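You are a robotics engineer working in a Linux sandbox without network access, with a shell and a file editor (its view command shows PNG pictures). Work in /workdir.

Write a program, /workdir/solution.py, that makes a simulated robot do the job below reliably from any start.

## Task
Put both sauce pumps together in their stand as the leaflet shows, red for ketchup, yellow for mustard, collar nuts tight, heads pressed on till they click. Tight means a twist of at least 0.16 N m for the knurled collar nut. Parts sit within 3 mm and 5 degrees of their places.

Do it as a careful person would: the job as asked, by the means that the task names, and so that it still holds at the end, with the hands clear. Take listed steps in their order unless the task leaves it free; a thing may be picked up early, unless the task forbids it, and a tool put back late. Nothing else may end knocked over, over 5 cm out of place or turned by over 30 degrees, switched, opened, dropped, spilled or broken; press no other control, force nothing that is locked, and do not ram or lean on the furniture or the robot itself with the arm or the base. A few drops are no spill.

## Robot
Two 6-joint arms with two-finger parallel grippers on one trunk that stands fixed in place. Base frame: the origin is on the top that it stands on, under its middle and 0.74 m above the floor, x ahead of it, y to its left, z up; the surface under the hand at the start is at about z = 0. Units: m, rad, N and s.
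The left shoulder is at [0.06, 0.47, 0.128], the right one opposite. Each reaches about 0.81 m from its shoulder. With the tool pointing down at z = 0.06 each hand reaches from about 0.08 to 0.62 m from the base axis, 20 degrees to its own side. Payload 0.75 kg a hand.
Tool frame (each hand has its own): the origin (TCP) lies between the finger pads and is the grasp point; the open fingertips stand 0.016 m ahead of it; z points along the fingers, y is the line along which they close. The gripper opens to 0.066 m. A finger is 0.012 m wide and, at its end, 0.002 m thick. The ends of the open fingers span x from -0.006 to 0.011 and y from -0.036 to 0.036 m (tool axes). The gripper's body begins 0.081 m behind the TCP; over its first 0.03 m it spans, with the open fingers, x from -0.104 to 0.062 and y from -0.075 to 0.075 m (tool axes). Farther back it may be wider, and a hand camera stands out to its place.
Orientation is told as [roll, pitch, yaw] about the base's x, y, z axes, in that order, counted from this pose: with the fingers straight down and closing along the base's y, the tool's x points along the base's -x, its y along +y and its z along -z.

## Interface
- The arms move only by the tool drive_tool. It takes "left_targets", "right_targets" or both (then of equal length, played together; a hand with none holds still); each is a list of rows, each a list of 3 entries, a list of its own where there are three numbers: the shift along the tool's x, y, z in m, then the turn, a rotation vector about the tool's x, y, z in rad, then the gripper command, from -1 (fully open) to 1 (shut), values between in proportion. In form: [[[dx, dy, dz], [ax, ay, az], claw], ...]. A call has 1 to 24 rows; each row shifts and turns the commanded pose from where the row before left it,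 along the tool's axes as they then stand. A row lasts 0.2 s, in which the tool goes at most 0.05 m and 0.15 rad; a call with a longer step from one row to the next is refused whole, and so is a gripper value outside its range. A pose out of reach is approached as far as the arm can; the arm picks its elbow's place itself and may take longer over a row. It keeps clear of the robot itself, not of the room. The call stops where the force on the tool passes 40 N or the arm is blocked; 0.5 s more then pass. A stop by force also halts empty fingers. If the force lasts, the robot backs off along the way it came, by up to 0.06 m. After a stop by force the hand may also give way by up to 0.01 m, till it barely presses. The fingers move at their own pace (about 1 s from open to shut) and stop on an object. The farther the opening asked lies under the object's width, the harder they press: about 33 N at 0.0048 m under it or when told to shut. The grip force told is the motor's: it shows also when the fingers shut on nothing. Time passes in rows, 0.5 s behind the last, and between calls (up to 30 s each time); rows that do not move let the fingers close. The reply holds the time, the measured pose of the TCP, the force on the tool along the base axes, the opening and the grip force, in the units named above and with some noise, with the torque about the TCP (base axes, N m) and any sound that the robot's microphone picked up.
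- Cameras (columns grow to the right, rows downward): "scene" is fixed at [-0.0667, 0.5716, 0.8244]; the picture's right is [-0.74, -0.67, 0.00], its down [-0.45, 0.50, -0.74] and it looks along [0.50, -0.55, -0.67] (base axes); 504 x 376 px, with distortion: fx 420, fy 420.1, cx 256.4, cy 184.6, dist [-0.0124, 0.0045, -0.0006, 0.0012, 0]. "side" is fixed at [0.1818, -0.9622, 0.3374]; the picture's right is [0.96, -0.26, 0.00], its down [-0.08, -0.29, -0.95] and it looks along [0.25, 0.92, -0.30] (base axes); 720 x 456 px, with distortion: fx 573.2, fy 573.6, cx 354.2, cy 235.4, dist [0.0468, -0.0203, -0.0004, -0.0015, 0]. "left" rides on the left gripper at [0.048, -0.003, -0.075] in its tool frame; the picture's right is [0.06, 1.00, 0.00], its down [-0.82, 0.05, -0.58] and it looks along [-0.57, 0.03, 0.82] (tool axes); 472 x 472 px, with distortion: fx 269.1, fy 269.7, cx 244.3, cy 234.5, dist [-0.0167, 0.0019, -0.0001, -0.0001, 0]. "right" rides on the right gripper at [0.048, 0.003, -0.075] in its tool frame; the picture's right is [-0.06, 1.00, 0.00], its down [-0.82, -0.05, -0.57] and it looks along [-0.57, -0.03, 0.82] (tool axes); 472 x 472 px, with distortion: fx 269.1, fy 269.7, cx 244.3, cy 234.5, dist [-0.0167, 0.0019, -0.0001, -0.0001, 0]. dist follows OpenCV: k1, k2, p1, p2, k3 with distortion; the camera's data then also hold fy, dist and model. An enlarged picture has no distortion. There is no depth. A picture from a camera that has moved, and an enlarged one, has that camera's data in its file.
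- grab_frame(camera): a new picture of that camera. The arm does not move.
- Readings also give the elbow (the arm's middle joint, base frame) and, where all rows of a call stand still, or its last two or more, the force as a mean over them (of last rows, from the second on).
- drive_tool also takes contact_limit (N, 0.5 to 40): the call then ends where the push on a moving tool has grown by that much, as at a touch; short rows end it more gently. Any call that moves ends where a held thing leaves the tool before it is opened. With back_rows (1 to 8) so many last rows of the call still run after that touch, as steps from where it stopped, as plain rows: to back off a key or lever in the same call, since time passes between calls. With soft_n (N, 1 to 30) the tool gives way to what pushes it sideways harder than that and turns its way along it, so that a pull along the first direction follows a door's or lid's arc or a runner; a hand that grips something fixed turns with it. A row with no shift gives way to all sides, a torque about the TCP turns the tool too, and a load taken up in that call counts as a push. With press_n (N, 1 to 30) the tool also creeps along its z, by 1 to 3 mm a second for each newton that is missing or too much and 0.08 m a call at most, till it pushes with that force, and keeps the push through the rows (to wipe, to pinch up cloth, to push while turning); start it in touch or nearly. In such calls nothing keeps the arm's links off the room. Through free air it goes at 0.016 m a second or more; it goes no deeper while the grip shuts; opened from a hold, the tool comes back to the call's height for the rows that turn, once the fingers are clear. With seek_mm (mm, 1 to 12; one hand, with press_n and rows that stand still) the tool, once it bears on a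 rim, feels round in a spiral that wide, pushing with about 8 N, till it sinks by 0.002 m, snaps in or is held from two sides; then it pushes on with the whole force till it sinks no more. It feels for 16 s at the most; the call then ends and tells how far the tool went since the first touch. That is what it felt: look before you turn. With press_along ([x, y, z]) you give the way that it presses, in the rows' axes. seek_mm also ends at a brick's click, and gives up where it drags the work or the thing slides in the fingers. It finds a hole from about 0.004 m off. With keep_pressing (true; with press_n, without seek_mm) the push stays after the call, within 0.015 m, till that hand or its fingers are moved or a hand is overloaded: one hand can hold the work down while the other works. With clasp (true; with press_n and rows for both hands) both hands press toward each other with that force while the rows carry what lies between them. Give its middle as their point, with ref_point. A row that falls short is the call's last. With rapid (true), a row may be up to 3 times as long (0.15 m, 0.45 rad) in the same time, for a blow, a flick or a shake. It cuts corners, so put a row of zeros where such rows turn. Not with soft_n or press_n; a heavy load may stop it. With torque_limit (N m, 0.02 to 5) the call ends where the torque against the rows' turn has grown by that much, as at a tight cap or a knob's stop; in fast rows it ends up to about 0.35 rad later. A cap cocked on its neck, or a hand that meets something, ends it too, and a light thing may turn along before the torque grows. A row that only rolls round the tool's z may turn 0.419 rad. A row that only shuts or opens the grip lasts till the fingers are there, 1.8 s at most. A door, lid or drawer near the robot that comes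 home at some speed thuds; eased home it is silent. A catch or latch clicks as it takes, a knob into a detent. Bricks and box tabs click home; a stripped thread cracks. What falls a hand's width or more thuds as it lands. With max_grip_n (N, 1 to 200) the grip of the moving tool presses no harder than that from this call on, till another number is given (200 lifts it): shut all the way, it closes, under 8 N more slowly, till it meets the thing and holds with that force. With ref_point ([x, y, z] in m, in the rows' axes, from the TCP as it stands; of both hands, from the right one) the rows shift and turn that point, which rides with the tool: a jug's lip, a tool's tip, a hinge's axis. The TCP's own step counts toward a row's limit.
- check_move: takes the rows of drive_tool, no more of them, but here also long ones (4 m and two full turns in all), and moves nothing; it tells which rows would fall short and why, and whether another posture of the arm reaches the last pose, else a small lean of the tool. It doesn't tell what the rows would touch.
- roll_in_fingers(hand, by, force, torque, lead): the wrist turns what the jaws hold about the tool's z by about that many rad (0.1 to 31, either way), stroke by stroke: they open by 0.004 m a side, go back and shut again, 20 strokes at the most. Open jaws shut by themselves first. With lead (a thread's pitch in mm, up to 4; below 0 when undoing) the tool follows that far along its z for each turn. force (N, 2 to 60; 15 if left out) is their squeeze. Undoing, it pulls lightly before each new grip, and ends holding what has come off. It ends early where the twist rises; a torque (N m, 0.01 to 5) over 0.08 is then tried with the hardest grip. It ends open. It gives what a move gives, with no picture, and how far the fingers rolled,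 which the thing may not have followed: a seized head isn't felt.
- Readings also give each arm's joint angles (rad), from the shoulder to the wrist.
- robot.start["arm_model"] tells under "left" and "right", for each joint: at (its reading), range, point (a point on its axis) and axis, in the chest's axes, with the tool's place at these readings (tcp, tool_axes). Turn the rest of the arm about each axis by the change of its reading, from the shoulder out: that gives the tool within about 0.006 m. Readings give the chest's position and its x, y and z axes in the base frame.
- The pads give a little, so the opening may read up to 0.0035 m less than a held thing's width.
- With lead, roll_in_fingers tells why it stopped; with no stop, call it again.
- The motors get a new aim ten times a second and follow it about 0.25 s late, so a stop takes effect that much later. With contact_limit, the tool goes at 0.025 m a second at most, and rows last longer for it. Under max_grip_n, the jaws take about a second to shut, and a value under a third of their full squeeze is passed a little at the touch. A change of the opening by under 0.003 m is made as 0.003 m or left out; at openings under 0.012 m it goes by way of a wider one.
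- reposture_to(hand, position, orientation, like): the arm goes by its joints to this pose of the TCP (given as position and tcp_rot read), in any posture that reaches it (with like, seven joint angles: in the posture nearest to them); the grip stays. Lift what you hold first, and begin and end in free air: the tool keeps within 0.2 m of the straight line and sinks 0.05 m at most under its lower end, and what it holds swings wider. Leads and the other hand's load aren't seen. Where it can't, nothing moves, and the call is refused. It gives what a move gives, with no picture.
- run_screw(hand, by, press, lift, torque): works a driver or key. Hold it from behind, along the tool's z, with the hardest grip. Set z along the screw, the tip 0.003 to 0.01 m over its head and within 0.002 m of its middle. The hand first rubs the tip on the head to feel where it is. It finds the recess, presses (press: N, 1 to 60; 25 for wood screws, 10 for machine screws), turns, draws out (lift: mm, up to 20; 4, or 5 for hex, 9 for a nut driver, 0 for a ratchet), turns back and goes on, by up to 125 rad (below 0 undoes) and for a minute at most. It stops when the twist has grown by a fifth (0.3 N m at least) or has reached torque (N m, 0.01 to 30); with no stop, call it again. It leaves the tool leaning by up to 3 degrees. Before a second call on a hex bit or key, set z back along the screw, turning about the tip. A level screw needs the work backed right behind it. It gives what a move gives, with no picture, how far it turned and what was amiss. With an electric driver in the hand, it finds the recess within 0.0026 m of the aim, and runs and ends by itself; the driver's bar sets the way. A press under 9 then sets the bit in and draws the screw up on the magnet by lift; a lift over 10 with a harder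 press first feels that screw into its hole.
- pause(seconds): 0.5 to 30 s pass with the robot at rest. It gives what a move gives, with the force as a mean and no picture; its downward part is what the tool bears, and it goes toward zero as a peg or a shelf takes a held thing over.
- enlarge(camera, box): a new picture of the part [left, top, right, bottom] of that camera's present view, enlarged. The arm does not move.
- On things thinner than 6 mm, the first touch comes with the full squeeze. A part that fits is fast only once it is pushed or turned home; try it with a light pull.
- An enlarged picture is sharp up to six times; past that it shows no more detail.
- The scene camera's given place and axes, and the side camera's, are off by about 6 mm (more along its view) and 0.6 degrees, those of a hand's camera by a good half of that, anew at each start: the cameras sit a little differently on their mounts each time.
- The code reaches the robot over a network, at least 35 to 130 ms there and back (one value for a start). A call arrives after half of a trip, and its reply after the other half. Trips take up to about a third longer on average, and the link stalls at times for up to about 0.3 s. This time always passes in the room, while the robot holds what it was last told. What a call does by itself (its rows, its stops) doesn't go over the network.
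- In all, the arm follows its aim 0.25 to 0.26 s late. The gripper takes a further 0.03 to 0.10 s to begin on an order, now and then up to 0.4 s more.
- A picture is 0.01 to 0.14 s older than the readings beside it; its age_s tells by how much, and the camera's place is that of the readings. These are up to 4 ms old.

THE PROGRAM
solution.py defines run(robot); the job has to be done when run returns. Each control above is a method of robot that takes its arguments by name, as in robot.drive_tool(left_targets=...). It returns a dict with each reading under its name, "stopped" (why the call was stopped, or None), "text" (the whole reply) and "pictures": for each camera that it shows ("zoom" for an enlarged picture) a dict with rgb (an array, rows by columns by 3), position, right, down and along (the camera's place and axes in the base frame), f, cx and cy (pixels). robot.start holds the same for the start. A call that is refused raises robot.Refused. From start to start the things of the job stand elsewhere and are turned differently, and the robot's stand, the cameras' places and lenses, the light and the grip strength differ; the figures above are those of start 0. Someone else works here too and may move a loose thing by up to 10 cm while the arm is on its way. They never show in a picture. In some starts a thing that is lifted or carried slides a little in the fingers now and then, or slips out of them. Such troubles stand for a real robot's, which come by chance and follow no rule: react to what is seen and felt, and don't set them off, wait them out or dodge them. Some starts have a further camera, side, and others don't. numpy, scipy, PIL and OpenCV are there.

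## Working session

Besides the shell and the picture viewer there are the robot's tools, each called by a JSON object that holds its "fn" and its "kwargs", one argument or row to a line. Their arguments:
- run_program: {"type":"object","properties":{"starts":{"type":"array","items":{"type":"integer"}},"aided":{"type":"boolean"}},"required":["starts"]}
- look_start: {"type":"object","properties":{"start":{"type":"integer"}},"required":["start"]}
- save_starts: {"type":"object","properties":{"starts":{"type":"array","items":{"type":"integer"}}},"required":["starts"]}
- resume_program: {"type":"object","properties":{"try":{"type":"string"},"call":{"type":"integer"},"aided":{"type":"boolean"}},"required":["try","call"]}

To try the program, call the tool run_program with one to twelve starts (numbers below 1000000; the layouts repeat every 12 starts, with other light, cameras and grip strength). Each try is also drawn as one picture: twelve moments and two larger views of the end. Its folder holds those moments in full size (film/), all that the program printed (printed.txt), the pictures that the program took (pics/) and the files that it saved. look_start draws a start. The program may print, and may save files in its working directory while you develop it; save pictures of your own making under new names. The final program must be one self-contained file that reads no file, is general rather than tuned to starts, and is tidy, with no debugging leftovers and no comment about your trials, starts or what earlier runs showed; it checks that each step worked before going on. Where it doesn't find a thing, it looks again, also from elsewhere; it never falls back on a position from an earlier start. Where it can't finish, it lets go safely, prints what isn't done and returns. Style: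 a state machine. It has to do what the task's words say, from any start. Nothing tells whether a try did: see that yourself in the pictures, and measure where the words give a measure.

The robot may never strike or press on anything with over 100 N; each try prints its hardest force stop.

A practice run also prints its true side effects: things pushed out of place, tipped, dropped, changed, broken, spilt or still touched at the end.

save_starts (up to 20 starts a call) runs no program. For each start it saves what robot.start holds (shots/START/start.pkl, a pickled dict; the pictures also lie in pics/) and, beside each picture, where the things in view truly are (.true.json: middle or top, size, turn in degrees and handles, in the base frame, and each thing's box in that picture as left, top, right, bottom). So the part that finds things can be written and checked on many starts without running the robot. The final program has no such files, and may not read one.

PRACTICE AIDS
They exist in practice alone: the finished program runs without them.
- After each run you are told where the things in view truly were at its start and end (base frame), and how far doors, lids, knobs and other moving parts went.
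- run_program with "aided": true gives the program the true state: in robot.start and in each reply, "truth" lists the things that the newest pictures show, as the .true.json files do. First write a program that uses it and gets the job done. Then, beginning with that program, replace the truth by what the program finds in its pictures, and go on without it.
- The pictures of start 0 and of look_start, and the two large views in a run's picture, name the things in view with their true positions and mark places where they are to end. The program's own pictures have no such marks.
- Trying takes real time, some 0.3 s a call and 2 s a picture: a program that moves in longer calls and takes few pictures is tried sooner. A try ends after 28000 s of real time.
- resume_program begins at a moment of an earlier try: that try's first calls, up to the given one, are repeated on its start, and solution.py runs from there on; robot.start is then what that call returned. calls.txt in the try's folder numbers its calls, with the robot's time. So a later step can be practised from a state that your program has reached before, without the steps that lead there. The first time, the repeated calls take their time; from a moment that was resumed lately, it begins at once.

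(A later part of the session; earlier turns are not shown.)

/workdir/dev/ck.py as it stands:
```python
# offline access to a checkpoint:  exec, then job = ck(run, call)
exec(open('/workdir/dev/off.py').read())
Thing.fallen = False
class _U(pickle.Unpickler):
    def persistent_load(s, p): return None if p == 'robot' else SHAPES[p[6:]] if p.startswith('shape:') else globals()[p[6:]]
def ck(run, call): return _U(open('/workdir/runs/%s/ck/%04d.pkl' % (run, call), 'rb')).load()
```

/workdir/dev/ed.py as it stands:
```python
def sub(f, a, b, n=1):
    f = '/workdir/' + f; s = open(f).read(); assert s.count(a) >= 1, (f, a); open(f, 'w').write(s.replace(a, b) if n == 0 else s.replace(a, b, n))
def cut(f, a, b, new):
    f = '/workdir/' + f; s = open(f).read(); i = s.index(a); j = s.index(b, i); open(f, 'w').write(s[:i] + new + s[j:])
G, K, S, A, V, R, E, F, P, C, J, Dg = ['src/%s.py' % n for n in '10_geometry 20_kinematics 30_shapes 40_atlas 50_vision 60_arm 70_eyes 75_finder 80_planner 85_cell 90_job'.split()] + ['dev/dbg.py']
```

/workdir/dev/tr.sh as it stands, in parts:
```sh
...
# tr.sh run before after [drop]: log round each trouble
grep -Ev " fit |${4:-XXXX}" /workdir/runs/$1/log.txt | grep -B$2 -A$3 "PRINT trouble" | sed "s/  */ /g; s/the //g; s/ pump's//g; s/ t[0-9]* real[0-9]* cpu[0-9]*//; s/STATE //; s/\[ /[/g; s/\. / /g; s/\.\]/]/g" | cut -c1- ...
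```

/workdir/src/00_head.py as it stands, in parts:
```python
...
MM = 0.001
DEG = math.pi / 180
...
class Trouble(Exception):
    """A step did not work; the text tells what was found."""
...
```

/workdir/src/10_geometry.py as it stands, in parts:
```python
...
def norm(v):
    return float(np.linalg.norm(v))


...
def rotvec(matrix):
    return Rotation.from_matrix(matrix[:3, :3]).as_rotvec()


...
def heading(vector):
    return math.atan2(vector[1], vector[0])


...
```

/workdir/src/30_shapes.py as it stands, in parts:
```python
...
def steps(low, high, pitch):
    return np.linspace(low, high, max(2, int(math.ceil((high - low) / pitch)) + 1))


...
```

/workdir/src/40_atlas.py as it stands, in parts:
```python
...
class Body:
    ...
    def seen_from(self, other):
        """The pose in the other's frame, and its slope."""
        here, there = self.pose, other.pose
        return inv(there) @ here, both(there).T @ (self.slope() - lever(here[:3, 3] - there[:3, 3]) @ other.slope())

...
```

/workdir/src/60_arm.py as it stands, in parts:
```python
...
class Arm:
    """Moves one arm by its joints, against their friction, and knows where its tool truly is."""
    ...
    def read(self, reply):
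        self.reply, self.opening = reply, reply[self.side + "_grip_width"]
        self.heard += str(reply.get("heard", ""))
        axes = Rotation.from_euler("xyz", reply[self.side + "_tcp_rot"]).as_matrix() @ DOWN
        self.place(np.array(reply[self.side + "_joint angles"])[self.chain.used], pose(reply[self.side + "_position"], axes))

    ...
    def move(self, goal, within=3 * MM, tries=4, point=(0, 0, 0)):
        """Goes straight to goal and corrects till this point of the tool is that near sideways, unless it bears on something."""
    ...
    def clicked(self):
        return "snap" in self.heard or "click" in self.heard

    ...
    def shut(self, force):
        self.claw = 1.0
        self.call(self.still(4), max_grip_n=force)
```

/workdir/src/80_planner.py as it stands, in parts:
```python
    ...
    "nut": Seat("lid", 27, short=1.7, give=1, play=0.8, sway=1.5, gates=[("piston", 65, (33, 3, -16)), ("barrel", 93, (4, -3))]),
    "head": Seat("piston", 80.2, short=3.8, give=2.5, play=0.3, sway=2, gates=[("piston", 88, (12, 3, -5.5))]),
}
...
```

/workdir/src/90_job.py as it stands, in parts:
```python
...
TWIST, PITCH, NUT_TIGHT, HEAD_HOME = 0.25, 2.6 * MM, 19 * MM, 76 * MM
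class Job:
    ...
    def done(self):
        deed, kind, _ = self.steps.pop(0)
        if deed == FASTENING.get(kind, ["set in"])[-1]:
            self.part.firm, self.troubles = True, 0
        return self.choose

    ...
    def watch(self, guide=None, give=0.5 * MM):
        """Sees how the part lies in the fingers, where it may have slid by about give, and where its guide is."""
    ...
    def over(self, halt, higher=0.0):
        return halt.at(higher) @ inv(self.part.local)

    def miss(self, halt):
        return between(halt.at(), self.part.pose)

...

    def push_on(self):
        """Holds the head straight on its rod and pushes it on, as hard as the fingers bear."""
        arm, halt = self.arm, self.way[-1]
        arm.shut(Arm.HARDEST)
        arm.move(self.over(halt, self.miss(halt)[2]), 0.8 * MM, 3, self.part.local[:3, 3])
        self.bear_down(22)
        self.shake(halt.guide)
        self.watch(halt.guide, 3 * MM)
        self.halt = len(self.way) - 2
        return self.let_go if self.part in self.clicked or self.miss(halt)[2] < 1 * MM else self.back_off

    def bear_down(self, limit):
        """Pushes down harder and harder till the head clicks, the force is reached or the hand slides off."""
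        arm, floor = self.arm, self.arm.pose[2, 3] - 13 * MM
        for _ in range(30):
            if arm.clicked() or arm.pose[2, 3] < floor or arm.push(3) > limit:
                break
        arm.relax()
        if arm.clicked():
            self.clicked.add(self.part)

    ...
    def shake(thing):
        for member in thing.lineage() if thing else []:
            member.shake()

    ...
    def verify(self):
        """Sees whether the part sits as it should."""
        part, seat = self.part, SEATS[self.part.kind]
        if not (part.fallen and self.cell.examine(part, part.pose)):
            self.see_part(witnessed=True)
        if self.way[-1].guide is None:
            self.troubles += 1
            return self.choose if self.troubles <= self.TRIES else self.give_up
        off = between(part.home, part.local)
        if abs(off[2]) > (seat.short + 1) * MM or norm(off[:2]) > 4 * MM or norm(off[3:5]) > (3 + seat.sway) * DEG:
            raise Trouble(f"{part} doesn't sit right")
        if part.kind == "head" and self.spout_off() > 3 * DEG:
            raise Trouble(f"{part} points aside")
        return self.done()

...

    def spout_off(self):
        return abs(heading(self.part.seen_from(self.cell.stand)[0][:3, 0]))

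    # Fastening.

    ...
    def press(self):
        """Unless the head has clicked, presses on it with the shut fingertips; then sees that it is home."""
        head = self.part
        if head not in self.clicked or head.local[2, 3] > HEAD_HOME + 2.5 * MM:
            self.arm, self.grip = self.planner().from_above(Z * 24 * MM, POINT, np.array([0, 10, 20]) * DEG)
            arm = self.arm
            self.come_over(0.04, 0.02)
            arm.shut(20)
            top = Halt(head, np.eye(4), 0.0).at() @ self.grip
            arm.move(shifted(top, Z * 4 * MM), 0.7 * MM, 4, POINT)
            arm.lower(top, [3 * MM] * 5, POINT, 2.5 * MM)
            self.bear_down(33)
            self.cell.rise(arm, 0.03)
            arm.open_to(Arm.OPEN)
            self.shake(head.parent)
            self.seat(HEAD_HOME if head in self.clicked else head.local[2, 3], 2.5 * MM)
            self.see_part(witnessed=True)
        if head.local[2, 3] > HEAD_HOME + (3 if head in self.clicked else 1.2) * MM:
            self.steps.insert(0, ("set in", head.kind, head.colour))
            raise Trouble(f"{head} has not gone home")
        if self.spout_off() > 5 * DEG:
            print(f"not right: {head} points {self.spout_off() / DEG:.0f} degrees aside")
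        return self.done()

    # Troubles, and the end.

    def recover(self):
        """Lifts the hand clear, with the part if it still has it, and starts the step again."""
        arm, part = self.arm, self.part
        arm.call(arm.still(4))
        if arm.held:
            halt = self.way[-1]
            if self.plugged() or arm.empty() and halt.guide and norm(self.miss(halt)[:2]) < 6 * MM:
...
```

```bash
cd /workdir && python3 - <<'E'
exec(open('dev/ed.py').read())
cut(J, "    def push_on(self):", "    def bear_down(self", '''    def push_on(self):
        """Pushes the head on its rod as hard as the fingers bear.  It has some play there, so it is held straight before and after."""
        arm, head, halt = self.arm, self.part, self.way[-1]

        def straighten():
            arm.move(self.over(halt, self.miss(halt)[2]), 0.8 * MM, 3, head.local[:3, 3])

        arm.shut(Arm.HARDEST)
        if head not in self.clicked:
            straighten()
            self.bear_down(22)
        self.shake(halt.guide)
        self.watch(halt.guide, 3 * MM)
        if norm(self.miss(halt)[3:]) > 1.5 * DEG:
            straighten()
        self.halt = len(self.way) - 2
        return self.let_go if head in self.clicked or self.miss(halt)[2] < 1 * MM else self.back_off

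''')
sub(J, '''        if part.kind == "head" and self.spout_off() > 3 * DEG:
            raise Trouble(f"{part} points aside")
''', '')
sub(J, '''    def spout_off(self):
        return abs(heading(self.part.seen_from(self.cell.stand)[0][:3, 0]))

''', '')
cut(J, "        if head.local[2, 3] > HEAD_HOME + (3 if", "    # Troubles, and the end.", '''        home = head.local[2, 3] < HEAD_HOME + (3 if head in self.clicked else 1.2) * MM
        if home and norm(rotvec(head.seen_from(self.cell.stand)[0])) < (3 + 0.25 * self.troubles) * DEG:
            return self.done()
        if not home:
            self.clicked.discard(head)
        self.steps.insert(0, ("set in", head.kind, head.colour))
        raise Trouble(f"{head} sits askew" if home else f"{head} has not gone home")

''')
sub(J, "then sees that it is home.", "then sees that it is home and straight.")
sub(P, "give=2.5, play=0.3, sway=2,", "give=2.5, play=0.3, sway=3,")
E
sed -n '/STATE carry.*yellow pump.s lid/,/STATE verify.*yellow pump.s lid/p' runs/040_start49/log.txt | grep -E "STATE|TRUTH" | sed "s/the yellow pump's //g; s/ real[0-9]* cpu[0-9]*//; s/STATE //" | cut -c1-130 | head -42; grep "TRUTH.*\(jar\|lid\)" runs/040_start49/log.txt
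```

```text
carry c296 t309 lid h-6 inhand [-0.   0.1 -0.6 -0.2  0.1 -0.5] lean 0.3 miss [-198.   -51.6  -43.4] tilt 0
line_up c305 t315 lid h12 inhand [ 0.   0.1  4.6 -0.2  0.  -2.8] lean 0.1 miss [-0.3 -0.7  0.9] tilt 0
lower c305 t315 lid 
line_up c310 t318 lid h3 inhand [ 0.   0.1  4.6 -0.2 -0.  -2.8] lean 0.3 miss [-1.   0.4 -1.6] tilt 1
lower c314 t320 lid 
back_off c321 t325 lid h3 inhand [-1.3  0.   4.5  0.3 -3.8 -2.9] lean 4.3 miss [ 2.2  1.2 -5.9] tilt 1
line_up c325 t327 lid h3 inhand [-1.4  0.   4.5  0.3 -3.7 -2.8] lean 4.2 miss [2.9 1.6 0.3] tilt 1
lower c339 t337 lid 
back_off c346 t342 lid h3 inhand [-1.1 -0.4  3.7  1.7 -3.5 -2.7] lean 1.7 miss [ 0.7 -0.4 -4.3] tilt 4
line_up c350 t345 lid h3 inhand [-1.2 -0.5  3.9  1.7 -3.5 -2.7] lean 1.7 miss [1.1 0.1 0.2] tilt 4
lower c354 t347 lid 
back_off c360 t351 lid h3 inhand [-1.2 -0.5  3.9  1.8 -3.6 -2.6] lean 0.4 miss [ 0.6 -0.2 -3.6] tilt 4
line_up c364 t353 lid h3 inhand [-1.2 -0.5  3.9  1.7 -3.6 -2.7] lean 0.4 miss [-0.5 -1.7  0.9] tilt 4
lower c378 t363 lid 
back_off c386 t369 lid h3 inhand [-3.3 -0.7  2.8  2.6 -9.1 -2.7] lean 5.9 miss [ 3.5  1.1 -5.9] tilt 4
line_up c390 t371 lid h3 inhand [-3.5 -0.8  3.2  2.6 -9.  -2.6] lean 5.8 miss [4.  0.6 1.9] tilt 4
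lower c404 t382 lid 
back_off c410 t386 lid h3 inhand [ -4.3  -0.7   2.7   2.3 -11.9  -2.1] lean 2.9 miss [ 2.   1.  -4.5] tilt 9
recover c410 t386 lid 
carry c412 t390 lid h3 inhand [ -4.3  -0.7   2.7   2.3 -11.9  -2.1] lean 3.0 miss [ 2.5  1.7 26.9] tilt 9
line_up c421 t394 lid h12 inhand [ -4.5  -0.7   2.8   2.4 -11.9  -2.1] lean 0.2 miss [ 0.3 -0.3  0.3] tilt 12
lower c421 t394 lid 
line_up c426 t397 lid h3 inhand [ -4.4  -0.7   2.8   2.3 -11.9  -2.1] lean 0.4 miss [ 0.3 -1.1 -2.2] tilt 12
lower c432 t401 lid 
let_go c441 t409 lid h-6 inhand [ -4.3  -0.6   2.6   2.  -11.9  -2.2] lean 0.3 miss [ 0.4 -0.1 -0.7] tilt 12
verify c443 t414 lid 
  TRUTH sauce jar [ 396. -130.   49.] yaw -72.0 tilt 0 | mine [ 396.  -132.1    9.2] yaw -72.7 lean 0.1 stand [-73.0]
  TRUTH sauce jar [ 429. -238.   49.] yaw -72.0 tilt 0 | mine [ 428.6 -239.8    9.2] yaw -72.9 lean 0.2 stand [-73.0]
  TRUTH jar lid [ 397. -131.   96.] yaw -162.0 tilt 0 | mine [ 396.7 -133.3   82.2] yaw -72.9 lean 0.1 stand [-73.0]
  TRUTH jar lid [ 430. -237.   96.] yaw -73.0 tilt 0 | mine [ 430.  -239.4   82.2] yaw -73.6 lean 0.2 stand [-73.0]
```

```bash
cd /workdir && cat build.sh && ./build.sh && wc -l solution.py && timeout 500 python3 dev/dry.py 8 2>&1 | tail -30; cat dev/x5.py
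```

```text
#!/bin/bash
cd /workdir
python3 - "$@" <<'PY'
import sys,glob
parts=[open(f).read().strip('\n') for f in sorted(glob.glob('src/*.py'))+sys.argv[1:]]
open('solution.py','w').write('\n\n\n'.join(parts)+'\n')
PY
python3 -m py_compile solution.py
2435 solution.py
both pumps are put together
8 cpu 55 rows 1533 rjar:R10 yjar:R0 rlid:R0 ylid:R0 rbar:L40 ybar:R0 rbal:L20 ybal:R0 rspr:L40 yspr:R0 rpis:R40 ypis:R0 rnut:R30 (R0) ynut:R0 (R0) rhea:R40 yhea:R0
   witnesses {'sc+si': 52, 'si+le': 12, 'si+sc': 16, 'sc+ri': 8, 'sc+le': 2} [array([-0.6, -0.3,  1.6,  0.4,  1.9, -1.8]), array([-0.6, -0.3,  1.6,  0.4,  2. , -1.9])]
D.blind = START in (48, 51)
```

```bash
cd /workdir && cat src/90_job*
```

```text
# ---------------------------------------------------------------- the job

COLOURS = ("red", "yellow")
ORDER = ("jar", "lid", "barrel", "ball", "spring", "piston", "nut", "head")
FASTENING = {"nut": ["tighten"], "head": ["press on"]}
RACKED = {"barrel": (-66, 5), "spring": (-16, 5), "piston": (30, 5), "ball": (74, 22)}
PLUGGED = {"piston": 100, "head": 86.5}
TWIST, PITCH, NUT_TIGHT, HEAD_HOME = 0.25, 2.6 * MM, 19 * MM, 76 * MM


class Job:
    """The state machine.  Each state does one thing, checks it and returns the next state.

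    survey -> choose -> reach -> grasp -> carry -> line_up <-> lower -> let_go -> verify | peer -> choose ...
              lower -> back_off -> line_up | wring,  lower -> push_on -> let_go
              choose -> tighten | press -> choose,  choose -> finish
    any Trouble -> recover -> (search ->) carry | choose,  or after too many -> give_up -> finish
    """

    TRIES, SNAGS = 12, 4

    def __init__(self, robot):
        self.robot, self.cell = robot, Cell(robot)
        self.parts = {(kind, colour): Thing(self.cell.atlas, kind, colour)
                      for kind in ("rack", *ORDER) for colour in COLOURS}
        for (kind, (x, z)), colour in itertools.product(RACKED.items(), COLOURS):
            self.parts[kind, colour].rest_in(self.parts["rack", colour], flat(x * MM, 0, z * MM), loose(0.5 * MM, 1 * DEG))
        self.steps = [(deed, kind, colour) for kind in ORDER for colour in COLOURS
                      for deed in ["set in"] + FASTENING.get(kind, [])]
        self.arm, self.part, self.grip, self.way, self.lost = self.cell.arms[0], None, None, None, None
        self.troubles = self.halt = self.snags = 0
        self.clicked = set()

    def run(self, state):
        while state:
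            try:
                state = state()
            except (Trouble, self.robot.Refused) as trouble:
                print("trouble:", trouble)
                self.troubles += 1
                self.lost = trouble.thing if isinstance(trouble, Lost) else self.lost
                state = self.recover if self.troubles <= self.TRIES else self.give_up

    # Finding the things.

    def survey(self):
        """Maps all parts, and then the leaflet, which the arms must keep clear of."""
        cell = self.cell
        wanted = [cell.stand] + [self.parts[kind, colour] for kind in ("rack", "lid", "head", "jar", "nut") for colour in COLOURS]
        shots = cell.look_round()
        missing = cell.find_all(wanted, shots)
        if missing:
            print("not found:", ", ".join(map(str, missing)))
            return self.give_up
        for kind in ("jar", "lid", "nut"):
            twins = sorted((self.parts[kind, colour] for colour in COLOURS), key=lambda part: part.seen_from(cell.stand)[0][0, 3])
            for part, colour in zip(twins, COLOURS):
                self.parts[kind, colour], part.colour = part, colour
        cell.find_all([cell.leaflet], shots + cell.room_shots(), (cell.stand.pose[:3, 3], 0.42))
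        cell.eyes.register(wanted)
        cell.map_table()
        for arm in cell.arms:
            cell.park(arm)
        return self.choose

    def see(self, *things, witnessed=False):
        """Corrects the map from close pictures of the things and what they rest in."""
        eyes = self.cell.eyes
        cameras = [self.arm.camera] + (eyes.witnesses(self.arm, things) if witnessed else [])
        return eyes.look(cameras, dict.fromkeys(member for thing in things for member in thing.lineage()), things)

    def see_part(self, witnessed=False):
        """Makes sure that the part is where the map has it; other cameras help where the hand's own can't."""
        part = self.part
        found = self.see(part, witnessed=witnessed)[part]
        if not found and not witnessed:
            found = self.see(part, witnessed=True)[part]
        if found == 0:
            raise Lost(part)

    def glance(self, point):
        """Makes sure that the loose things near this point have not been moved."""
        cell = self.cell
        near = [thing for thing in cell.things if thing.parent is None and thing is not cell.leaflet and
                np.linalg.norm((apply(thing.pose, thing.shape.cloud) - point)[:, :2], axis=1).min() < 0.15]
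        for thing, quality in cell.eyes.look([self.arm.camera], near).items():
            if quality == 0 and self.troubles < 3 and self.see(thing, witnessed=True)[thing] == 0:
                raise Lost(thing)

    def search(self):
        """Looks for what is lost from several sides, first where it was, then farther off; for a part, also from close by."""
        cell, finder, lost, shots, examined = self.cell, self.cell.finder, self.lost, [], []
        centre, loose_part = lost.pose[:3, 3] * (1, 1, 0), lost.kind in ORDER and not lost.firm
        doubtful = loose_part and lost.parent is None and (lost.fallen or self.troubles > 1)

        def shows(thing, near):
            return not (doubtful and thing is lost) and (finder.recheck(thing, shots) or thing.firm or finder.find(thing, shots, near))

        def unexamined(guesses):
            for guess in guesses:
                place = apply(guess, lost.shape.middle())[:2]
                if all(norm(place - other) > 0.045 for other in examined):
                    examined.append(place)
                    yield guess

        for radius, count in ((0, 1), (0.12, 4), (0.28, 6)):
            latest, near = cell.look_over(centre + circle(count) * radius, 0.33), (centre, 0.16 + radius)
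            shots += latest
            if all(shows(thing, near) for thing in dict.fromkeys([lost.lineage()[0], lost])):
                break
            guesses = [pose(centre)] * (count == 4) + finder.sightings(lost, latest, near) if loose_part else []
            if any(cell.examine(lost, guess) for guess in itertools.islice(unexamined(guesses), min(count, 3))):
                break
        else:
            self.troubles += 3
            if lost is self.part:
                raise Lost(lost)
        self.lost = None
        return self.carry if self.arm.held else self.choose

    # Taking a part.

    def choose(self):
        """Takes up the leaflet's next step."""
        if not self.cell.table:
            return self.survey
        if not self.steps:
            return self.finish
        deed, kind, colour = self.steps[0]
        self.part = self.parts[kind, colour]
        if deed != "set in":
            return self.tighten if deed == "tighten" else self.press
        way = [Halt(self.mate(guide), self.bay() @ flat(z=mouth * MM), height * MM)
               for guide, mouth, heights in SEATS[kind].gates for height in heights]
        self.arm, self.grip, self.way = self.planner().plan(way, relay=kind != "ball" and not self.plugged())
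        return self.reach

    def mate(self, kind):
        return self.parts.get((kind, self.part.colour), self.cell.stand)

    def bay(self):
        return flat(BAY_X[self.part.colour] * MM, BAY_Y * MM) if self.part.kind == "jar" else np.eye(4)

    def planner(self):
        return Planner(self.cell, self.part, self.troubles // 2)

    def done(self):
        deed, kind, _ = self.steps.pop(0)
        if deed == FASTENING.get(kind, ["set in"])[-1]:
            self.part.firm, self.troubles = True, 0
        return self.choose

    def over_part(self, height=0.0):
        return shifted(self.part.pose @ self.grip, access(self.part.kind, self.part.pose) * height)

    def come_over(self, opening, height):
        """Brings the open hand to this height over its grip; it looks first from above all loose things."""
        arm, part, goal = self.arm, self.part, self.over_part(height)
        arm.open_to(opening)
        arm.heard = ""
        lookout = self.cell.first_free(arm, (shifted(goal, Z * z) for z in steps(0, max(CRUISE + FINGER_TIP - goal[2, 3], 0), 0.03)[::-1]))
        self.cell.travel(arm, goal if lookout is None else lookout)
        self.glance(part.pose[:3, 3])
        self.see_part()
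        space = Space(self.cell.cloud(part), opening)
        if space.cost(arm, self.over_part(), height, access(part.kind, part.pose), part.fallen) == math.inf:
            raise Trouble(f"no room to take {part} this way")
        if norm(between(arm.pose, self.over_part(height))[:3]) > 0.015:
            self.cell.travel(arm, self.over_part(height))
            self.see_part()

    def reach(self):
        """Brings the open fingers round the part."""
        arm, kind = self.arm, self.part.kind
        self.come_over(wide(self.part), hover(kind))
        arm.move(self.over_part((HANDLING[kind].top - HANDLING[kind].tips + 3) * MM), 1.5 * MM, 2, PAD)
        self.see_part()
        within = (0.7 if kind == "ball" else 1.2) * MM
        for _ in range(4):
            arm.move(self.over_part(), within, 4, PAD)
            self.see_part()
            miss = norm(apply(arm.pose, PAD) - apply(self.over_part(), PAD))
            if miss < 2.5 * within:
                return self.grasp
            if miss > 10 * MM:
                break
        raise Trouble(f"the fingers don't get round {self.part}")

    def grasp(self):
        arm, part, base, handling = self.arm, self.part, self.part.parent, HANDLING[self.part.kind]
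        width = handling.top if abs(self.grip[2, 1]) > 0.9 else handling.width
        arm.shut(handling.squeeze)
        low, local = arm.joints, inv(arm.pose) @ part.pose
        self.shake(part)
        if arm.empty():
            raise Lost(part)
        if not -4.5 * MM < arm.opening - width * MM < 3 * MM:
            raise Trouble(f"the fingers have not got {part} right")
        centred = nudge(local, between(local, inv(self.grip)) * (0, 1, 0, 1, 0, 1))
        part.settle(arm, centred, spread(1 * MM, 0.5 * MM, 1 * MM, 2 * DEG, 2 * DEG, 2 * DEG))
        arm.held, self.snags = part, 0
        if self.plugged():
            return self.unstick()
        self.cell.rise(arm, 35 * MM)
        if part.kind == "ball" and base and not self.stays(base):
            arm.move(arm.tool_at(low), 1 * MM)
            arm.held = None
            part.rest_in(base, shifted(part.home, Z * 1.5 * MM), part.play)
            raise Trouble(f"the fingers have pinched the post under {part}")
        self.watch()
        return self.carry

    def stays(self, rack):
        """Whether the rack has stayed on the table; if not, the map keeps it where it was."""
        before, saved = rack.pose, self.cell.atlas.save()
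        for witnessed, quality in ((False, Eyes.GOOD), (True, 0)):
            found = self.see(rack, witnessed=witnessed)[rack]
            if witnessed and found is None or (found or 0) > quality and norm(between(before, rack.pose)[:3]) < 8 * MM:
                return True
            self.cell.atlas.restore(saved)
        rack.loosen(rack.slack())
        return False

    def feel(self):
        if self.arm.empty():
            raise Trouble(f"{self.part} has left the fingers")

    def watch(self, guide=None, give=0.5 * MM):
        """Sees how the part lies in the fingers, where it may have slid by about give, and where its guide is."""
        part, things = self.part, [guide, self.part] if guide else [self.part]
        self.feel()
        part.loosen(pinched(give, 1 * DEG + give / 0.03) + loose(0.1 * MM, 0.3 * DEG))
        found = self.see(*things, witnessed=guide is not None)
        if not all(found[thing] for thing in things):
            part.loosen(pinched(6 * MM, 15 * DEG))
            found = self.see(*things, witnessed=True)
        if guide and found[guide] == 0:
            raise Lost(guide)
        if found[part] == 0:
            raise Trouble(f"{part} doesn't show in the fingers")

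    # Setting it in.

    def over(self, halt, higher=0.0):
        return halt.at(higher) @ inv(self.part.local)

    def miss(self, halt):
        return between(halt.at(), self.part.pose)

    def carry(self):
        """Takes the part to its first halt; it looks from a little higher first."""
        arm, part, planner = self.arm, self.part, self.planner()
        if planner.bring(arm, part.local, self.way)[0] == math.inf:
            self.way = planner.put_down(arm)
        part.local = planner.bring(arm, part.local, self.way)[1]
        top, self.halt, self.snags = self.way[0], 0, 0
        aloft = self.cell.first_free(arm, (self.over(top, higher) for higher in (0.025, 0.015)))
        self.cell.travel(arm, self.over(top, 0.008) if aloft is None else aloft)
        self.feel()
        self.glance(top.at()[:3, 3])
        self.watch(top.guide)
        arm.move(self.over(top), 1.5 * MM, 2, part.local[:3, 3])
        self.watch(top.guide)
        return self.line_up

    def line_up(self):
        """Holds the part upright at its halt, the most finely right over a mouth; after many misses a little beside."""
        arm, part, halt = self.arm, self.part, self.way[self.halt]
        fine, misses = 0 < halt.height < 5 * MM, self.snags + self.SNAGS * self.troubles
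        beside = rot(Z * 2.4 * misses) @ X * MM * (fine and misses > 1 and misses % 4 > 0)
        for turn in range(7):
            miss = self.miss(halt) - np.r_[beside, 0, 0, 0]
            near = ((0.6 if fine else 1.4) + 0.15 * turn) * MM
            upright = part.kind == "ball" or norm(miss[3:5]) < (1 + 0.25 * turn) * DEG
            square = part.shape.turns > 4 or abs(miss[5]) < (0.7 + 0.15 * turn) * DEG
            if norm(miss[:2]) < near and abs(miss[2]) < 2 * near + 1 * MM and upright and square or halt.height < 0 and turn == 2:
                return self.let_go if halt is self.way[-1] else self.lower
            arm.move(shifted(self.over(halt), beside), (0.5 if fine else 1) * MM, 4, part.local[:3, 3])
            self.watch(halt.guide)
        raise Trouble(f"{part} doesn't come over its place")

    def lower(self):
        """Takes the part down to its next halt, by short strides where it may catch, and at last till it bears."""
        arm, part, halt = self.arm, self.part, self.way[self.halt + 1]
        final, touches = halt is self.way[-1], halt.height <= 0
        drop = max(self.miss(halt)[2], 0)
        count = 1 + int(drop / (0.0035 if touches and drop < 0.025 else 0.01))
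        bears = final and not (halt.guide and part.kind in ("ball", "spring"))
        arm.lower(self.over(halt), [drop / count] * count + [2 * MM] * 4 * bears, part.local[:3, 3])
        self.shake(halt.guide if touches else None)
        self.watch(halt.guide, (1.5 if touches else 0.5) * MM)
        if not touches or self.miss(halt)[2] < (SEATS[part.kind].short if final else 3.2) * MM:
            self.halt, self.snags = self.halt + 1, self.snags * (not touches)
            if final and touches:
                return self.push_on if part.kind == "head" and halt.guide else self.let_go
            return self.line_up
        return self.back_off

    def back_off(self):
        """Lifts the part off what it has caught on.  One that is well in and still sticks is left to sink by itself."""
        arm, last = self.arm, self.way[self.halt]
        self.snags += 1
        if (last.height < 0 or self.plugged()) and self.snags % 3 == 0:
            return self.let_go
        if self.plugged():
            return self.unstick()
        if self.snags > self.SNAGS and last.height > 0:
            raise Trouble(f"{self.part} catches on its way in")
        if last.height < 0:
            arm.move(self.over(last, self.miss(last)[2] + 3 * MM), 0.6 * MM, 3, self.part.local[:3, 3])
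            return self.lower
        arm.move(shifted(arm.pose, Z * max(2 * MM - self.miss(last)[2], 3 * MM)), 2 * MM, 1)
        self.shake(last.guide)
        self.watch(last.guide, 1 * MM)
        return self.line_up

    def plugged(self):
        """Whether the part is a piston in its bore or a head on its rod; lifting it could pull out what it sits in."""
        kind = self.part.kind
        off = between(self.mate(SEATS[kind].base).pose, self.part.pose)
        return kind in PLUGGED and norm(off[:2]) < 4 * MM and 0 < off[2] < PLUGGED[kind] * MM

    def unstick(self):
        self.halt = len(self.way) - 2
        return self.wring if self.part.kind == "piston" else self.push_on

    def wring(self):
        """Turns a piston that sticks, by small steps and under a growing push, till it slides down."""
        arm, part, halt, planner = self.arm, self.part, self.way[-1], self.planner()
        turn = min((-4 * DEG, 4 * DEG), key=lambda turn: planner.cost(arm, halt.at() @ inv(part.local @ flat(yaw=6 * turn)), 0.03))
        trim, height, lead = np.zeros(3), self.miss(halt)[2], 4 * MM
        arm.shut(Arm.HARDEST)
        for _ in range(20):
            miss = self.miss(halt)
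            if miss[2] < 6 * MM:
                break
            if height - miss[2] < 2.5 * MM:
                part.local, lead = part.local @ flat(yaw=turn), min(lead + 1.2 * MM, 14 * MM, miss[2])
            else:
                lead = 5 * MM
            trim, height = np.clip(trim - miss[:3] * (0.6, 0.6, 0), -4 * MM, 4 * MM), miss[2]
            arm.drive(arm.line_to(shifted(self.over(halt, height - lead), trim)), pace=0.008, learn=0.0)
        arm.relax()
        self.shake(halt.guide)
        self.watch(halt.guide, 2 * MM)
        return self.lower

    def push_on(self):
        """Pushes the head on its rod as hard as the fingers bear.  It has some play there, so it is held straight before and after."""
        arm, head, halt = self.arm, self.part, self.way[-1]

        def straighten():
            arm.move(self.over(halt, self.miss(halt)[2]), 0.8 * MM, 3, head.local[:3, 3])

        arm.shut(Arm.HARDEST)
        if head not in self.clicked:
            straighten()
            self.bear_down(22)
        self.shake(halt.guide)
        self.watch(halt.guide, 3 * MM)
        if norm(self.miss(halt)[3:]) > 1.5 * DEG:
            straighten()
        self.halt = len(self.way) - 2
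        return self.let_go if head in self.clicked or self.miss(halt)[2] < 1 * MM else self.back_off

    def bear_down(self, limit):
        """Pushes down harder and harder till the head clicks, the force is reached or the hand slides off."""
        arm, floor = self.arm, self.arm.pose[2, 3] - 13 * MM
        for _ in range(30):
            if arm.clicked() or arm.pose[2, 3] < floor or arm.push(3) > limit:
                break
        arm.relax()
        if arm.clicked():
            self.clicked.add(self.part)

    @staticmethod
    def shake(thing):
        for member in thing.lineage() if thing else []:
            member.shake()

    def seat(self, height, doubt):
        """Notes that the part now sits so high in its base."""
        part, seat = self.part, SEATS[self.part.kind]
        base = self.mate(seat.base)
        home = self.bay() @ flat(z=height)
        if part.kind == "head":
            home = inv(base.pose) @ Halt(base, home, 0.0).at()
        turn = 5 * DEG if part.kind == "head" else 1.2 * DEG
        part.rest_in(base, home, spread(seat.play * MM, seat.play * MM, doubt, seat.sway * DEG, seat.sway * DEG, turn))

    def let_go(self):
        arm, part, halt = self.arm, self.part, self.way[-1]
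        doubt = SEATS[part.kind].give * MM + np.clip(self.miss(halt)[2] / 2, 0, 4 * MM)
        arm.open_to((HANDLING[part.kind].width + 11) * MM)
        arm.held, part.fallen = None, toppled(part.kind, halt.at())
        self.shake(halt.guide)
        if halt.guide:
            self.seat(HEAD_HOME if part in self.clicked else SEATS[part.kind].height * MM, doubt)
        else:
            part.settle(None, halt.at(), loose(3 * MM, 2 * DEG))
            if not part.fallen:
                part.stand_below(3 * MM, 2 * DEG)
        self.cell.rise(arm, hover(part.kind))
        return self.peer if halt.guide and part.kind in ("ball", "spring") else self.verify

    def verify(self):
        """Sees whether the part sits as it should."""
        part, seat = self.part, SEATS[self.part.kind]
        if not (part.fallen and self.cell.examine(part, part.pose)):
            self.see_part(witnessed=True)
        if self.way[-1].guide is None:
            self.troubles += 1
            return self.choose if self.troubles <= self.TRIES else self.give_up
        off = between(part.home, part.local)
        if abs(off[2]) > (seat.short + 1) * MM or norm(off[:2]) > 4 * MM or norm(off[3:5]) > (3 + seat.sway) * DEG:
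            raise Trouble(f"{part} doesn't sit right")
        return self.done()

    def peer(self):
        """Looks into the barrel for the ball or the spring, if need be from higher up too."""
        barrel = self.mate("barrel")
        for self.arm in itertools.chain([self.arm], self.cell.tour([apply(barrel.pose, Z * 0.1)], 0.18)):
            self.see(barrel)
            if self.cell.eyes.green_bore(self.arm.camera, barrel) == (self.part.kind == "ball"):
                return self.done()
        raise Lost(self.part)

    # Fastening.

    def tighten(self):
        """Screws the nut down turn by turn till it takes the twist, and sees that it has sunk."""
        nut, pad = self.part, PAD * (0.25, 0, 1)
        self.arm, self.grip = self.planner().from_above(Z * 13 * MM, pad, [0])
        arm, tight = self.arm, False
        self.come_over(Arm.OPEN, 0.03)
        for _ in range(8):
            for within in (2 * MM, 0.8 * MM):
                arm.move(Halt(nut, np.eye(4), 0.0).at() @ self.grip, within, 4, pad)
                self.see_part()
            rolled, tight = arm.roll(2 * math.pi, TWIST)
            self.shake(nut.parent)
            self.seat(max(nut.local[2, 3] - rolled * PITCH / (2 * math.pi), NUT_TIGHT), 2.5 * MM)
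            self.see_part(witnessed=True)
            if tight:
                break
        sunk = nut.local[2, 3] < NUT_TIGHT + 4 * MM
        if tight and not sunk:
            arm.roll(-2 * math.pi, 2 * TWIST)
        if not (tight and sunk):
            raise Trouble(f"{nut} is not tight on its neck")
        self.seat(NUT_TIGHT, 0.5 * MM)
        self.cell.rise(arm, 0.08)
        return self.done()

    def press(self):
        """Unless the head has clicked, presses on it with the shut fingertips; then sees that it is home and straight."""
        head = self.part
        if head not in self.clicked or head.local[2, 3] > HEAD_HOME + 2.5 * MM:
            self.arm, self.grip = self.planner().from_above(Z * 24 * MM, POINT, np.array([0, 10, 20]) * DEG)
            arm = self.arm
            self.come_over(0.04, 0.02)
            arm.shut(20)
            top = Halt(head, np.eye(4), 0.0).at() @ self.grip
            arm.move(shifted(top, Z * 4 * MM), 0.7 * MM, 4, POINT)
            arm.lower(top, [3 * MM] * 5, POINT, 2.5 * MM)
            self.bear_down(33)
            self.cell.rise(arm, 0.03)
            arm.open_to(Arm.OPEN)
            self.shake(head.parent)
            self.seat(HEAD_HOME if head in self.clicked else head.local[2, 3], 2.5 * MM)
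            self.see_part(witnessed=True)
        home = head.local[2, 3] < HEAD_HOME + (3 if head in self.clicked else 1.2) * MM
        if home and norm(rotvec(head.seen_from(self.cell.stand)[0])) < (3 + 0.25 * self.troubles) * DEG:
            return self.done()
        if not home:
            self.clicked.discard(head)
        self.steps.insert(0, ("set in", head.kind, head.colour))
        raise Trouble(f"{head} sits askew" if home else f"{head} has not gone home")

    # Troubles, and the end.

    def recover(self):
        """Lifts the hand clear, with the part if it still has it, and starts the step again."""
        arm, part = self.arm, self.part
        arm.call(arm.still(4))
        if arm.held:
            halt = self.way[-1]
            if self.plugged() or arm.empty() and halt.guide and norm(self.miss(halt)[:2]) < 6 * MM:
                return self.let_go
            if arm.empty():
                arm.held, self.lost, part.fallen = None, part, True
                part.stand_below(5 * MM, 10 * DEG)
                self.cell.finder.forget(part)
        if part and not arm.held:
            arm.open_to(max(arm.opening, wide(part)))
            self.lost = self.lost or (part if part.fallen else None)
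        self.cell.rise(arm, 0.03)
        if self.lost and not arm.held:
            arm.open_to(Arm.OPEN)
        return self.search if self.lost else self.carry if arm.held else self.choose

    def give_up(self):
        """Sets down what the hand holds."""
        arm = self.arm
        if arm.held:
            with contextlib.suppress(Trouble, self.robot.Refused):
                self.cell.rise(arm, 0.01)
                planner = self.planner()
                way = planner.put_down(arm)
                arm.held.local = planner.bring(arm, arm.held.local, way)[1]
                self.cell.travel(arm, self.over(way[0], 0.02))
            with contextlib.suppress(Trouble, self.robot.Refused):
                arm.lower(arm.pose, [5 * MM] * 50)
        with contextlib.suppress(Trouble, self.robot.Refused):
            arm.open_to(min(arm.opening + 15 * MM, Arm.OPEN))
            arm.held = None
            self.cell.rise(arm, 0.06)
        return self.finish

    def finish(self):
        if self.cell.out:
            with contextlib.suppress(Trouble, self.robot.Refused):
                self.cell.park(self.cell.out)
        left = [f"{deed} {colour} {kind}" for deed, kind, colour in self.steps]
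        print("not done: " + ", ".join(left) if left else "both pumps are put together")


def run(robot):
    job = Job(robot)
    job.run(job.survey)
```

```bash
cd /workdir && cat dev/dbg.py | head -150; cat dev/m10.py; echo 'D.blind = START in (54, 57)' > dev/x5.py; ./build.sh dev/dbg.py dev/x5.py; cp -r src bak/src_042
```

```text
# ---- development hooks
import pickle, time, os, sys, traceback, builtins
np.set_printoptions(precision=1, suppress=True, linewidth=200)
U6 = np.r_[[1000] * 3, [1 / DEG] * 3]
LOG = open('log.txt', 'w', buffering=1)
def say(*a): builtins.print(*a, file=LOG)
def print(*a):
    say('PRINT', *a); builtins.print(str(' '.join(map(str, a)))[:110]) if D.prints < 7 or not str(a[0]).startswith('trouble') else 0; D.prints += 1
class D: n = 0; ov = None; view = None; moves = []; calls = 0; robot = None; truth = []; known = {}; save = True; t = 0; prints = 0; quiet = False; stop = None; blind = False
def flush(keep=0):
    while len(D.ovs) > keep:
        view = next(iter(D.ovs)); ov = D.ovs.pop(view)
        if D.save: os.makedirs('ov', exist_ok=True); cv2.imwrite('ov/%04d.jpg' % view.n, ov[..., ::-1], [1, 80])
D.ovs = {}; D.fits = []
_vinit = View.__init__
def _vinit2(self, *a): _vinit(self, *a); self.n = D.calls
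View.__init__ = _vinit2
_init = Fit.__init__
def _fit(self, view, frame, cov, points, tangents):
    _init(self, view, frame, cov, points, tangents)
    D.last = 'n%d q%.2f b%.0f s%.1f %s' % (len(points), self.quality, self.blur, self.surprise, self.step * U6)
    if D.quiet: return
    if view not in D.ovs:
        flush(3); D.ovs[view] = cv2.resize(view.rgb, None, fx=1.3, fy=1.3, interpolation=cv2.INTER_CUBIC)
    for f, c, r in ((frame, (255, 0, 255), 4), (nudge(frame, self.step), (0, 255, 255) if self.quality > Eyes.SURE else (0, 0, 255), 7)):
        for u in view.project(apply(f, points)): cv2.circle(D.ovs[view], tuple(int(v) for v in np.round(np.clip(((u + .5) * 1.3 - .5) * 8, -1e5, 1e5))), r, c, -1, cv2.LINE_AA, 3)
Fit.__init__ = _fit
_efit = Eyes.fit
def _efit2(self, view, thing):
    r = _efit(self, view, thing)
    if not D.quiet and r[0]: D.fits.append((view.n, thing.kind, nudge(r[0].frame, r[0].step), r[0].quality, r[0].points, view.camera.name, thing.parent is not None and not isinstance(thing.parent, Thing)))
    if not D.quiet and r[0]: say('   fit c%d %s x%.1f %-9s' % (view.n, view.camera.name[:2], view.focal / view.camera.lens.focal, (thing.colour or '-')[0] + thing.kind), D.last)
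    return r
Eyes.fit = _efit2
_look = Eyes.look
def _look2(self, cameras, things, frame=()):
    r = _look(self, cameras, things, frame)
    if not D.quiet: say('   LOOK c%d' % D.calls, '+'.join(c.name[:2] for c in cameras), ' '.join('%s:%s' % (t.kind, '-' if q is None else '%.2f' % q) for t, q in r.items()))
    return r
Eyes.look = _look2
def _quiet(name):
    f = getattr(Finder, name)
    def g(self, thing, shots, *a, **k):
        D.quiet = True; t = time.process_time()
        try: r = f(self, thing, shots, *a, **k)
        finally: D.quiet = False
        say('  ', name, thing, len(shots), r, thing.pose[:3, 3] * 1e3, 'yaw %.0f lean %.0f cpu %.1f' % (heading(thing.pose[:3, 0]) / DEG, lean(thing.pose) / DEG, time.process_time() - t)); return r
    setattr(Finder, name, g)
_quiet('find'); _quiet('recheck'); _quiet('pin_down')
def extra(r): return [l for l in r['text'].split('\n') if not l.startswith(('left', 'right', 'chest', 't:', 'stops so far'))]
import re
START = int((re.findall(r'start(\d+)', os.getcwd()) or [-1])[-1]); say('cwd', os.getcwd(), START)
class Spy:
    def __init__(s, r): D.robot = s; s.r = r; s.start = dict(r.start, pictures={k: v for k, v in r.start['pictures'].items() if k != 'side' or not D.blind}); s.Refused = r.Refused; s.note(r.start)
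    def note(s, r):
        D.t = r.get('t', D.t)
        if r.get('truth'):
            t = r['truth']; D.truth = t['things'] if isinstance(t, dict) and 'things' in t else t
    def __getattr__(s, k):
        f = getattr(s.r, k)
        def g(**a):
            D.calls += 1; r = f(**a); s.note(r)
            if k not in ('enlarge', 'grab_frame'):
                D.moves.append((D.calls, k, {x: y for x, y in a.items() if 'targets' not in x}, {x: y for x, y in r.items() if x not in ('pictures', 'truth', 'text')}))
                if extra(r): say('  NOTE c%d' % D.calls, extra(r))
            return r
        return g
_drive = Arm.drive
def _drive2(self, path, *a, **k):
    b = self.pose; _drive(self, path, *a, **k)
    say('    c%d %s drive%d %s miss %s F %s w %.1f' % (D.calls, self.side[0], len(path), between(b, self.tool_at(path[-1]))[:3] * 1e3, between(self.tool_at(path[-1]), self.pose)[:3] * 1e3, np.array(self.reply[self.side + '_force']), self.opening * 1e3))
Arm.drive = _drive2
_push = Arm.push
def _push2(self, f):
    r = _push(self, f); say('    c%d push F %.1f at %s' % (D.calls, r, self.pose[:3, 3] * 1e3)); return r
Arm.push = _push2
_gb = Eyes.green_bore
def _gb2(self, camera, barrel):
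    pc = np.percentile
    def spy(a, q):
        r = pc(a, q)
        if q == 90: say('   GREEN c%d %.2f off-axis %.0f' % (D.calls, r, math.acos(unit(camera.pose[:3, 3] - apply(barrel.pose, Z * .1))[2]) / DEG))
        return r
    np.percentile = spy
    try: return _gb(self, camera, barrel)
    finally: np.percentile = pc
Eyes.green_bore = _gb2
def tell(part):
    for t in D.truth:
        if t['name'].split()[-1] == part.kind and norm(np.array(t['centre'][:2]) - part.pose[:2, 3]) < .045: say('  TRUTH', t['name'], np.array(t['centre']) * 1e3, 'yaw', t.get('yaw'), 'tilt', t.get('tilt'), '| mine', part.pose[:3, 3] * 1e3, 'yaw %.1f lean %.1f' % (heading(part.pose[:3, 0]) / DEG, lean(part.pose) / DEG), 'stand', [x['yaw'] for x in D.truth if 'stand' in x['name']])
def _state(name):
    f = getattr(Job, name)
    def g(self):
        p = self.part; a = self.arm; info = ''
        if name == 'choose':
            checkpoint(self)
            if D.stop and self.steps and self.steps[0][1] == D.stop: return self.finish
        if name in ('recover', 'search'): checkpoint(self)
        if name == 'reach': info = '%s tilt %.0f az %.0f -> %s' % (a.side, math.acos(np.clip(-self.over_part()[2, 2], -1, 1)) / DEG, heading(-self.over_part()[:3, 0]) / DEG, self.way[0].guide or (self.way[0].mouth[:2, 3] * 1e3, round(lean(self.way[0].mouth) / DEG)))
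        if name in ('carry', 'line_up', 'back_off', 'let_go'): info = 'h%.0f inhand %s lean %.1f miss %s tilt %.0f' % (self.way[min(self.halt, len(self.way) - 1)].height * 1e3, (part_shift(self)) * U6, lean(p.pose) / DEG, self.miss(self.way[min(self.halt, len(self.way) - 1)])[:3] * 1e3, math.acos(np.clip(-a.pose[2, 2], -1, 1)) / DEG)
        say('STATE %s c%d t%.0f real%.0f cpu%.0f' % (name, D.calls, D.t, time.time() - T0, time.process_time()), '' if name == 'choose' else p, info)
        try: return f(self)
        finally:
            if name in ('verify', 'tighten', 'press'): say('  RESULT', p, p.local[:3, 3] * 1e3, 'lean %.1f' % (lean(p.local) / DEG)); tell(p)
    g.__name__ = name; setattr(Job, name, g)
def part_shift(job):
    return min((between(h, job.part.local) for h in alike(job.part.kind, inv(job.grip))), key=lambda s: norm(s[3:]) + 20 * norm(s[:3]))
for _n in 'survey search choose reach grasp carry line_up lower back_off wring push_on let_go verify peer tighten press recover give_up finish'.split(): _state(_n)
class _P(pickle.Pickler):
    def persistent_id(s, o):
        if o is D.robot: return 'robot'
        if isinstance(o, type) and globals().get(o.__name__) is o: return 'class:' + o.__name__
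        for k, v in SHAPES.items():
            if o is v: return 'shape:' + k
Thing.fallen = False
class _U(pickle.Unpickler):
    def persistent_load(s, p): return D.robot if p == 'robot' else SHAPES[p[6:]] if p.startswith('shape:') else globals()[p[6:]]
def checkpoint(job):
    for a in job.cell.arms: a.reply = {k: v for k, v in a.reply.items() if k not in ('pictures', 'truth')}
    os.makedirs('ck', exist_ok=True)
    with open('ck/%04d.pkl' % D.calls, 'wb') as f: _P(f).dump(job)
def restore(run, call):
    D.calls = call
    return _U(open('/workdir/runs/%s/ck/%04d.pkl' % (run, call), 'rb')).load()
T0 = time.time()
RESUME = None
def run(robot):
    robot = Spy(robot)
    try:
        if RESUME: job = restore(*RESUME[:2]); job.run(getattr(job, RESUME[2]))
        else: job = Job(robot); job.run(job.survey)
    except Exception: say(traceback.format_exc()); builtins.print(traceback.format_exc()[-400:])
    finally: flush(); pickle.dump(D.moves, open('moves.pkl', 'wb')); pickle.dump(D.fits, open('fits.pkl', 'wb')); say('END c%d t%.0f real%.0f' % (D.calls, D.t, time.time() - T0))
# m10.py RUN... -> final turn of piston, nut and head against the stand (deg, about x y z)
exec(open('/workdir/dev/ck.py').read())
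import glob,os
for run in sys.argv[1:]:
    c=int(os.path.basename(sorted(glob.glob(f'/workdir/runs/{run}/ck/*.pkl'))[-1])[:4]); job=ck(run,c); s=job.cell.stand
    print(run,*['%s: pist %s head %s'%(col[0],rotvec(job.parts['piston',col].seen_from(s)[0]@flat(yaw=-heading(job.parts['piston',col].seen_from(s)[0][:3,0])))[:2]/DEG,rotvec(job.parts['head',col].seen_from(s)[0])/DEG) for col in COLOURS])
```

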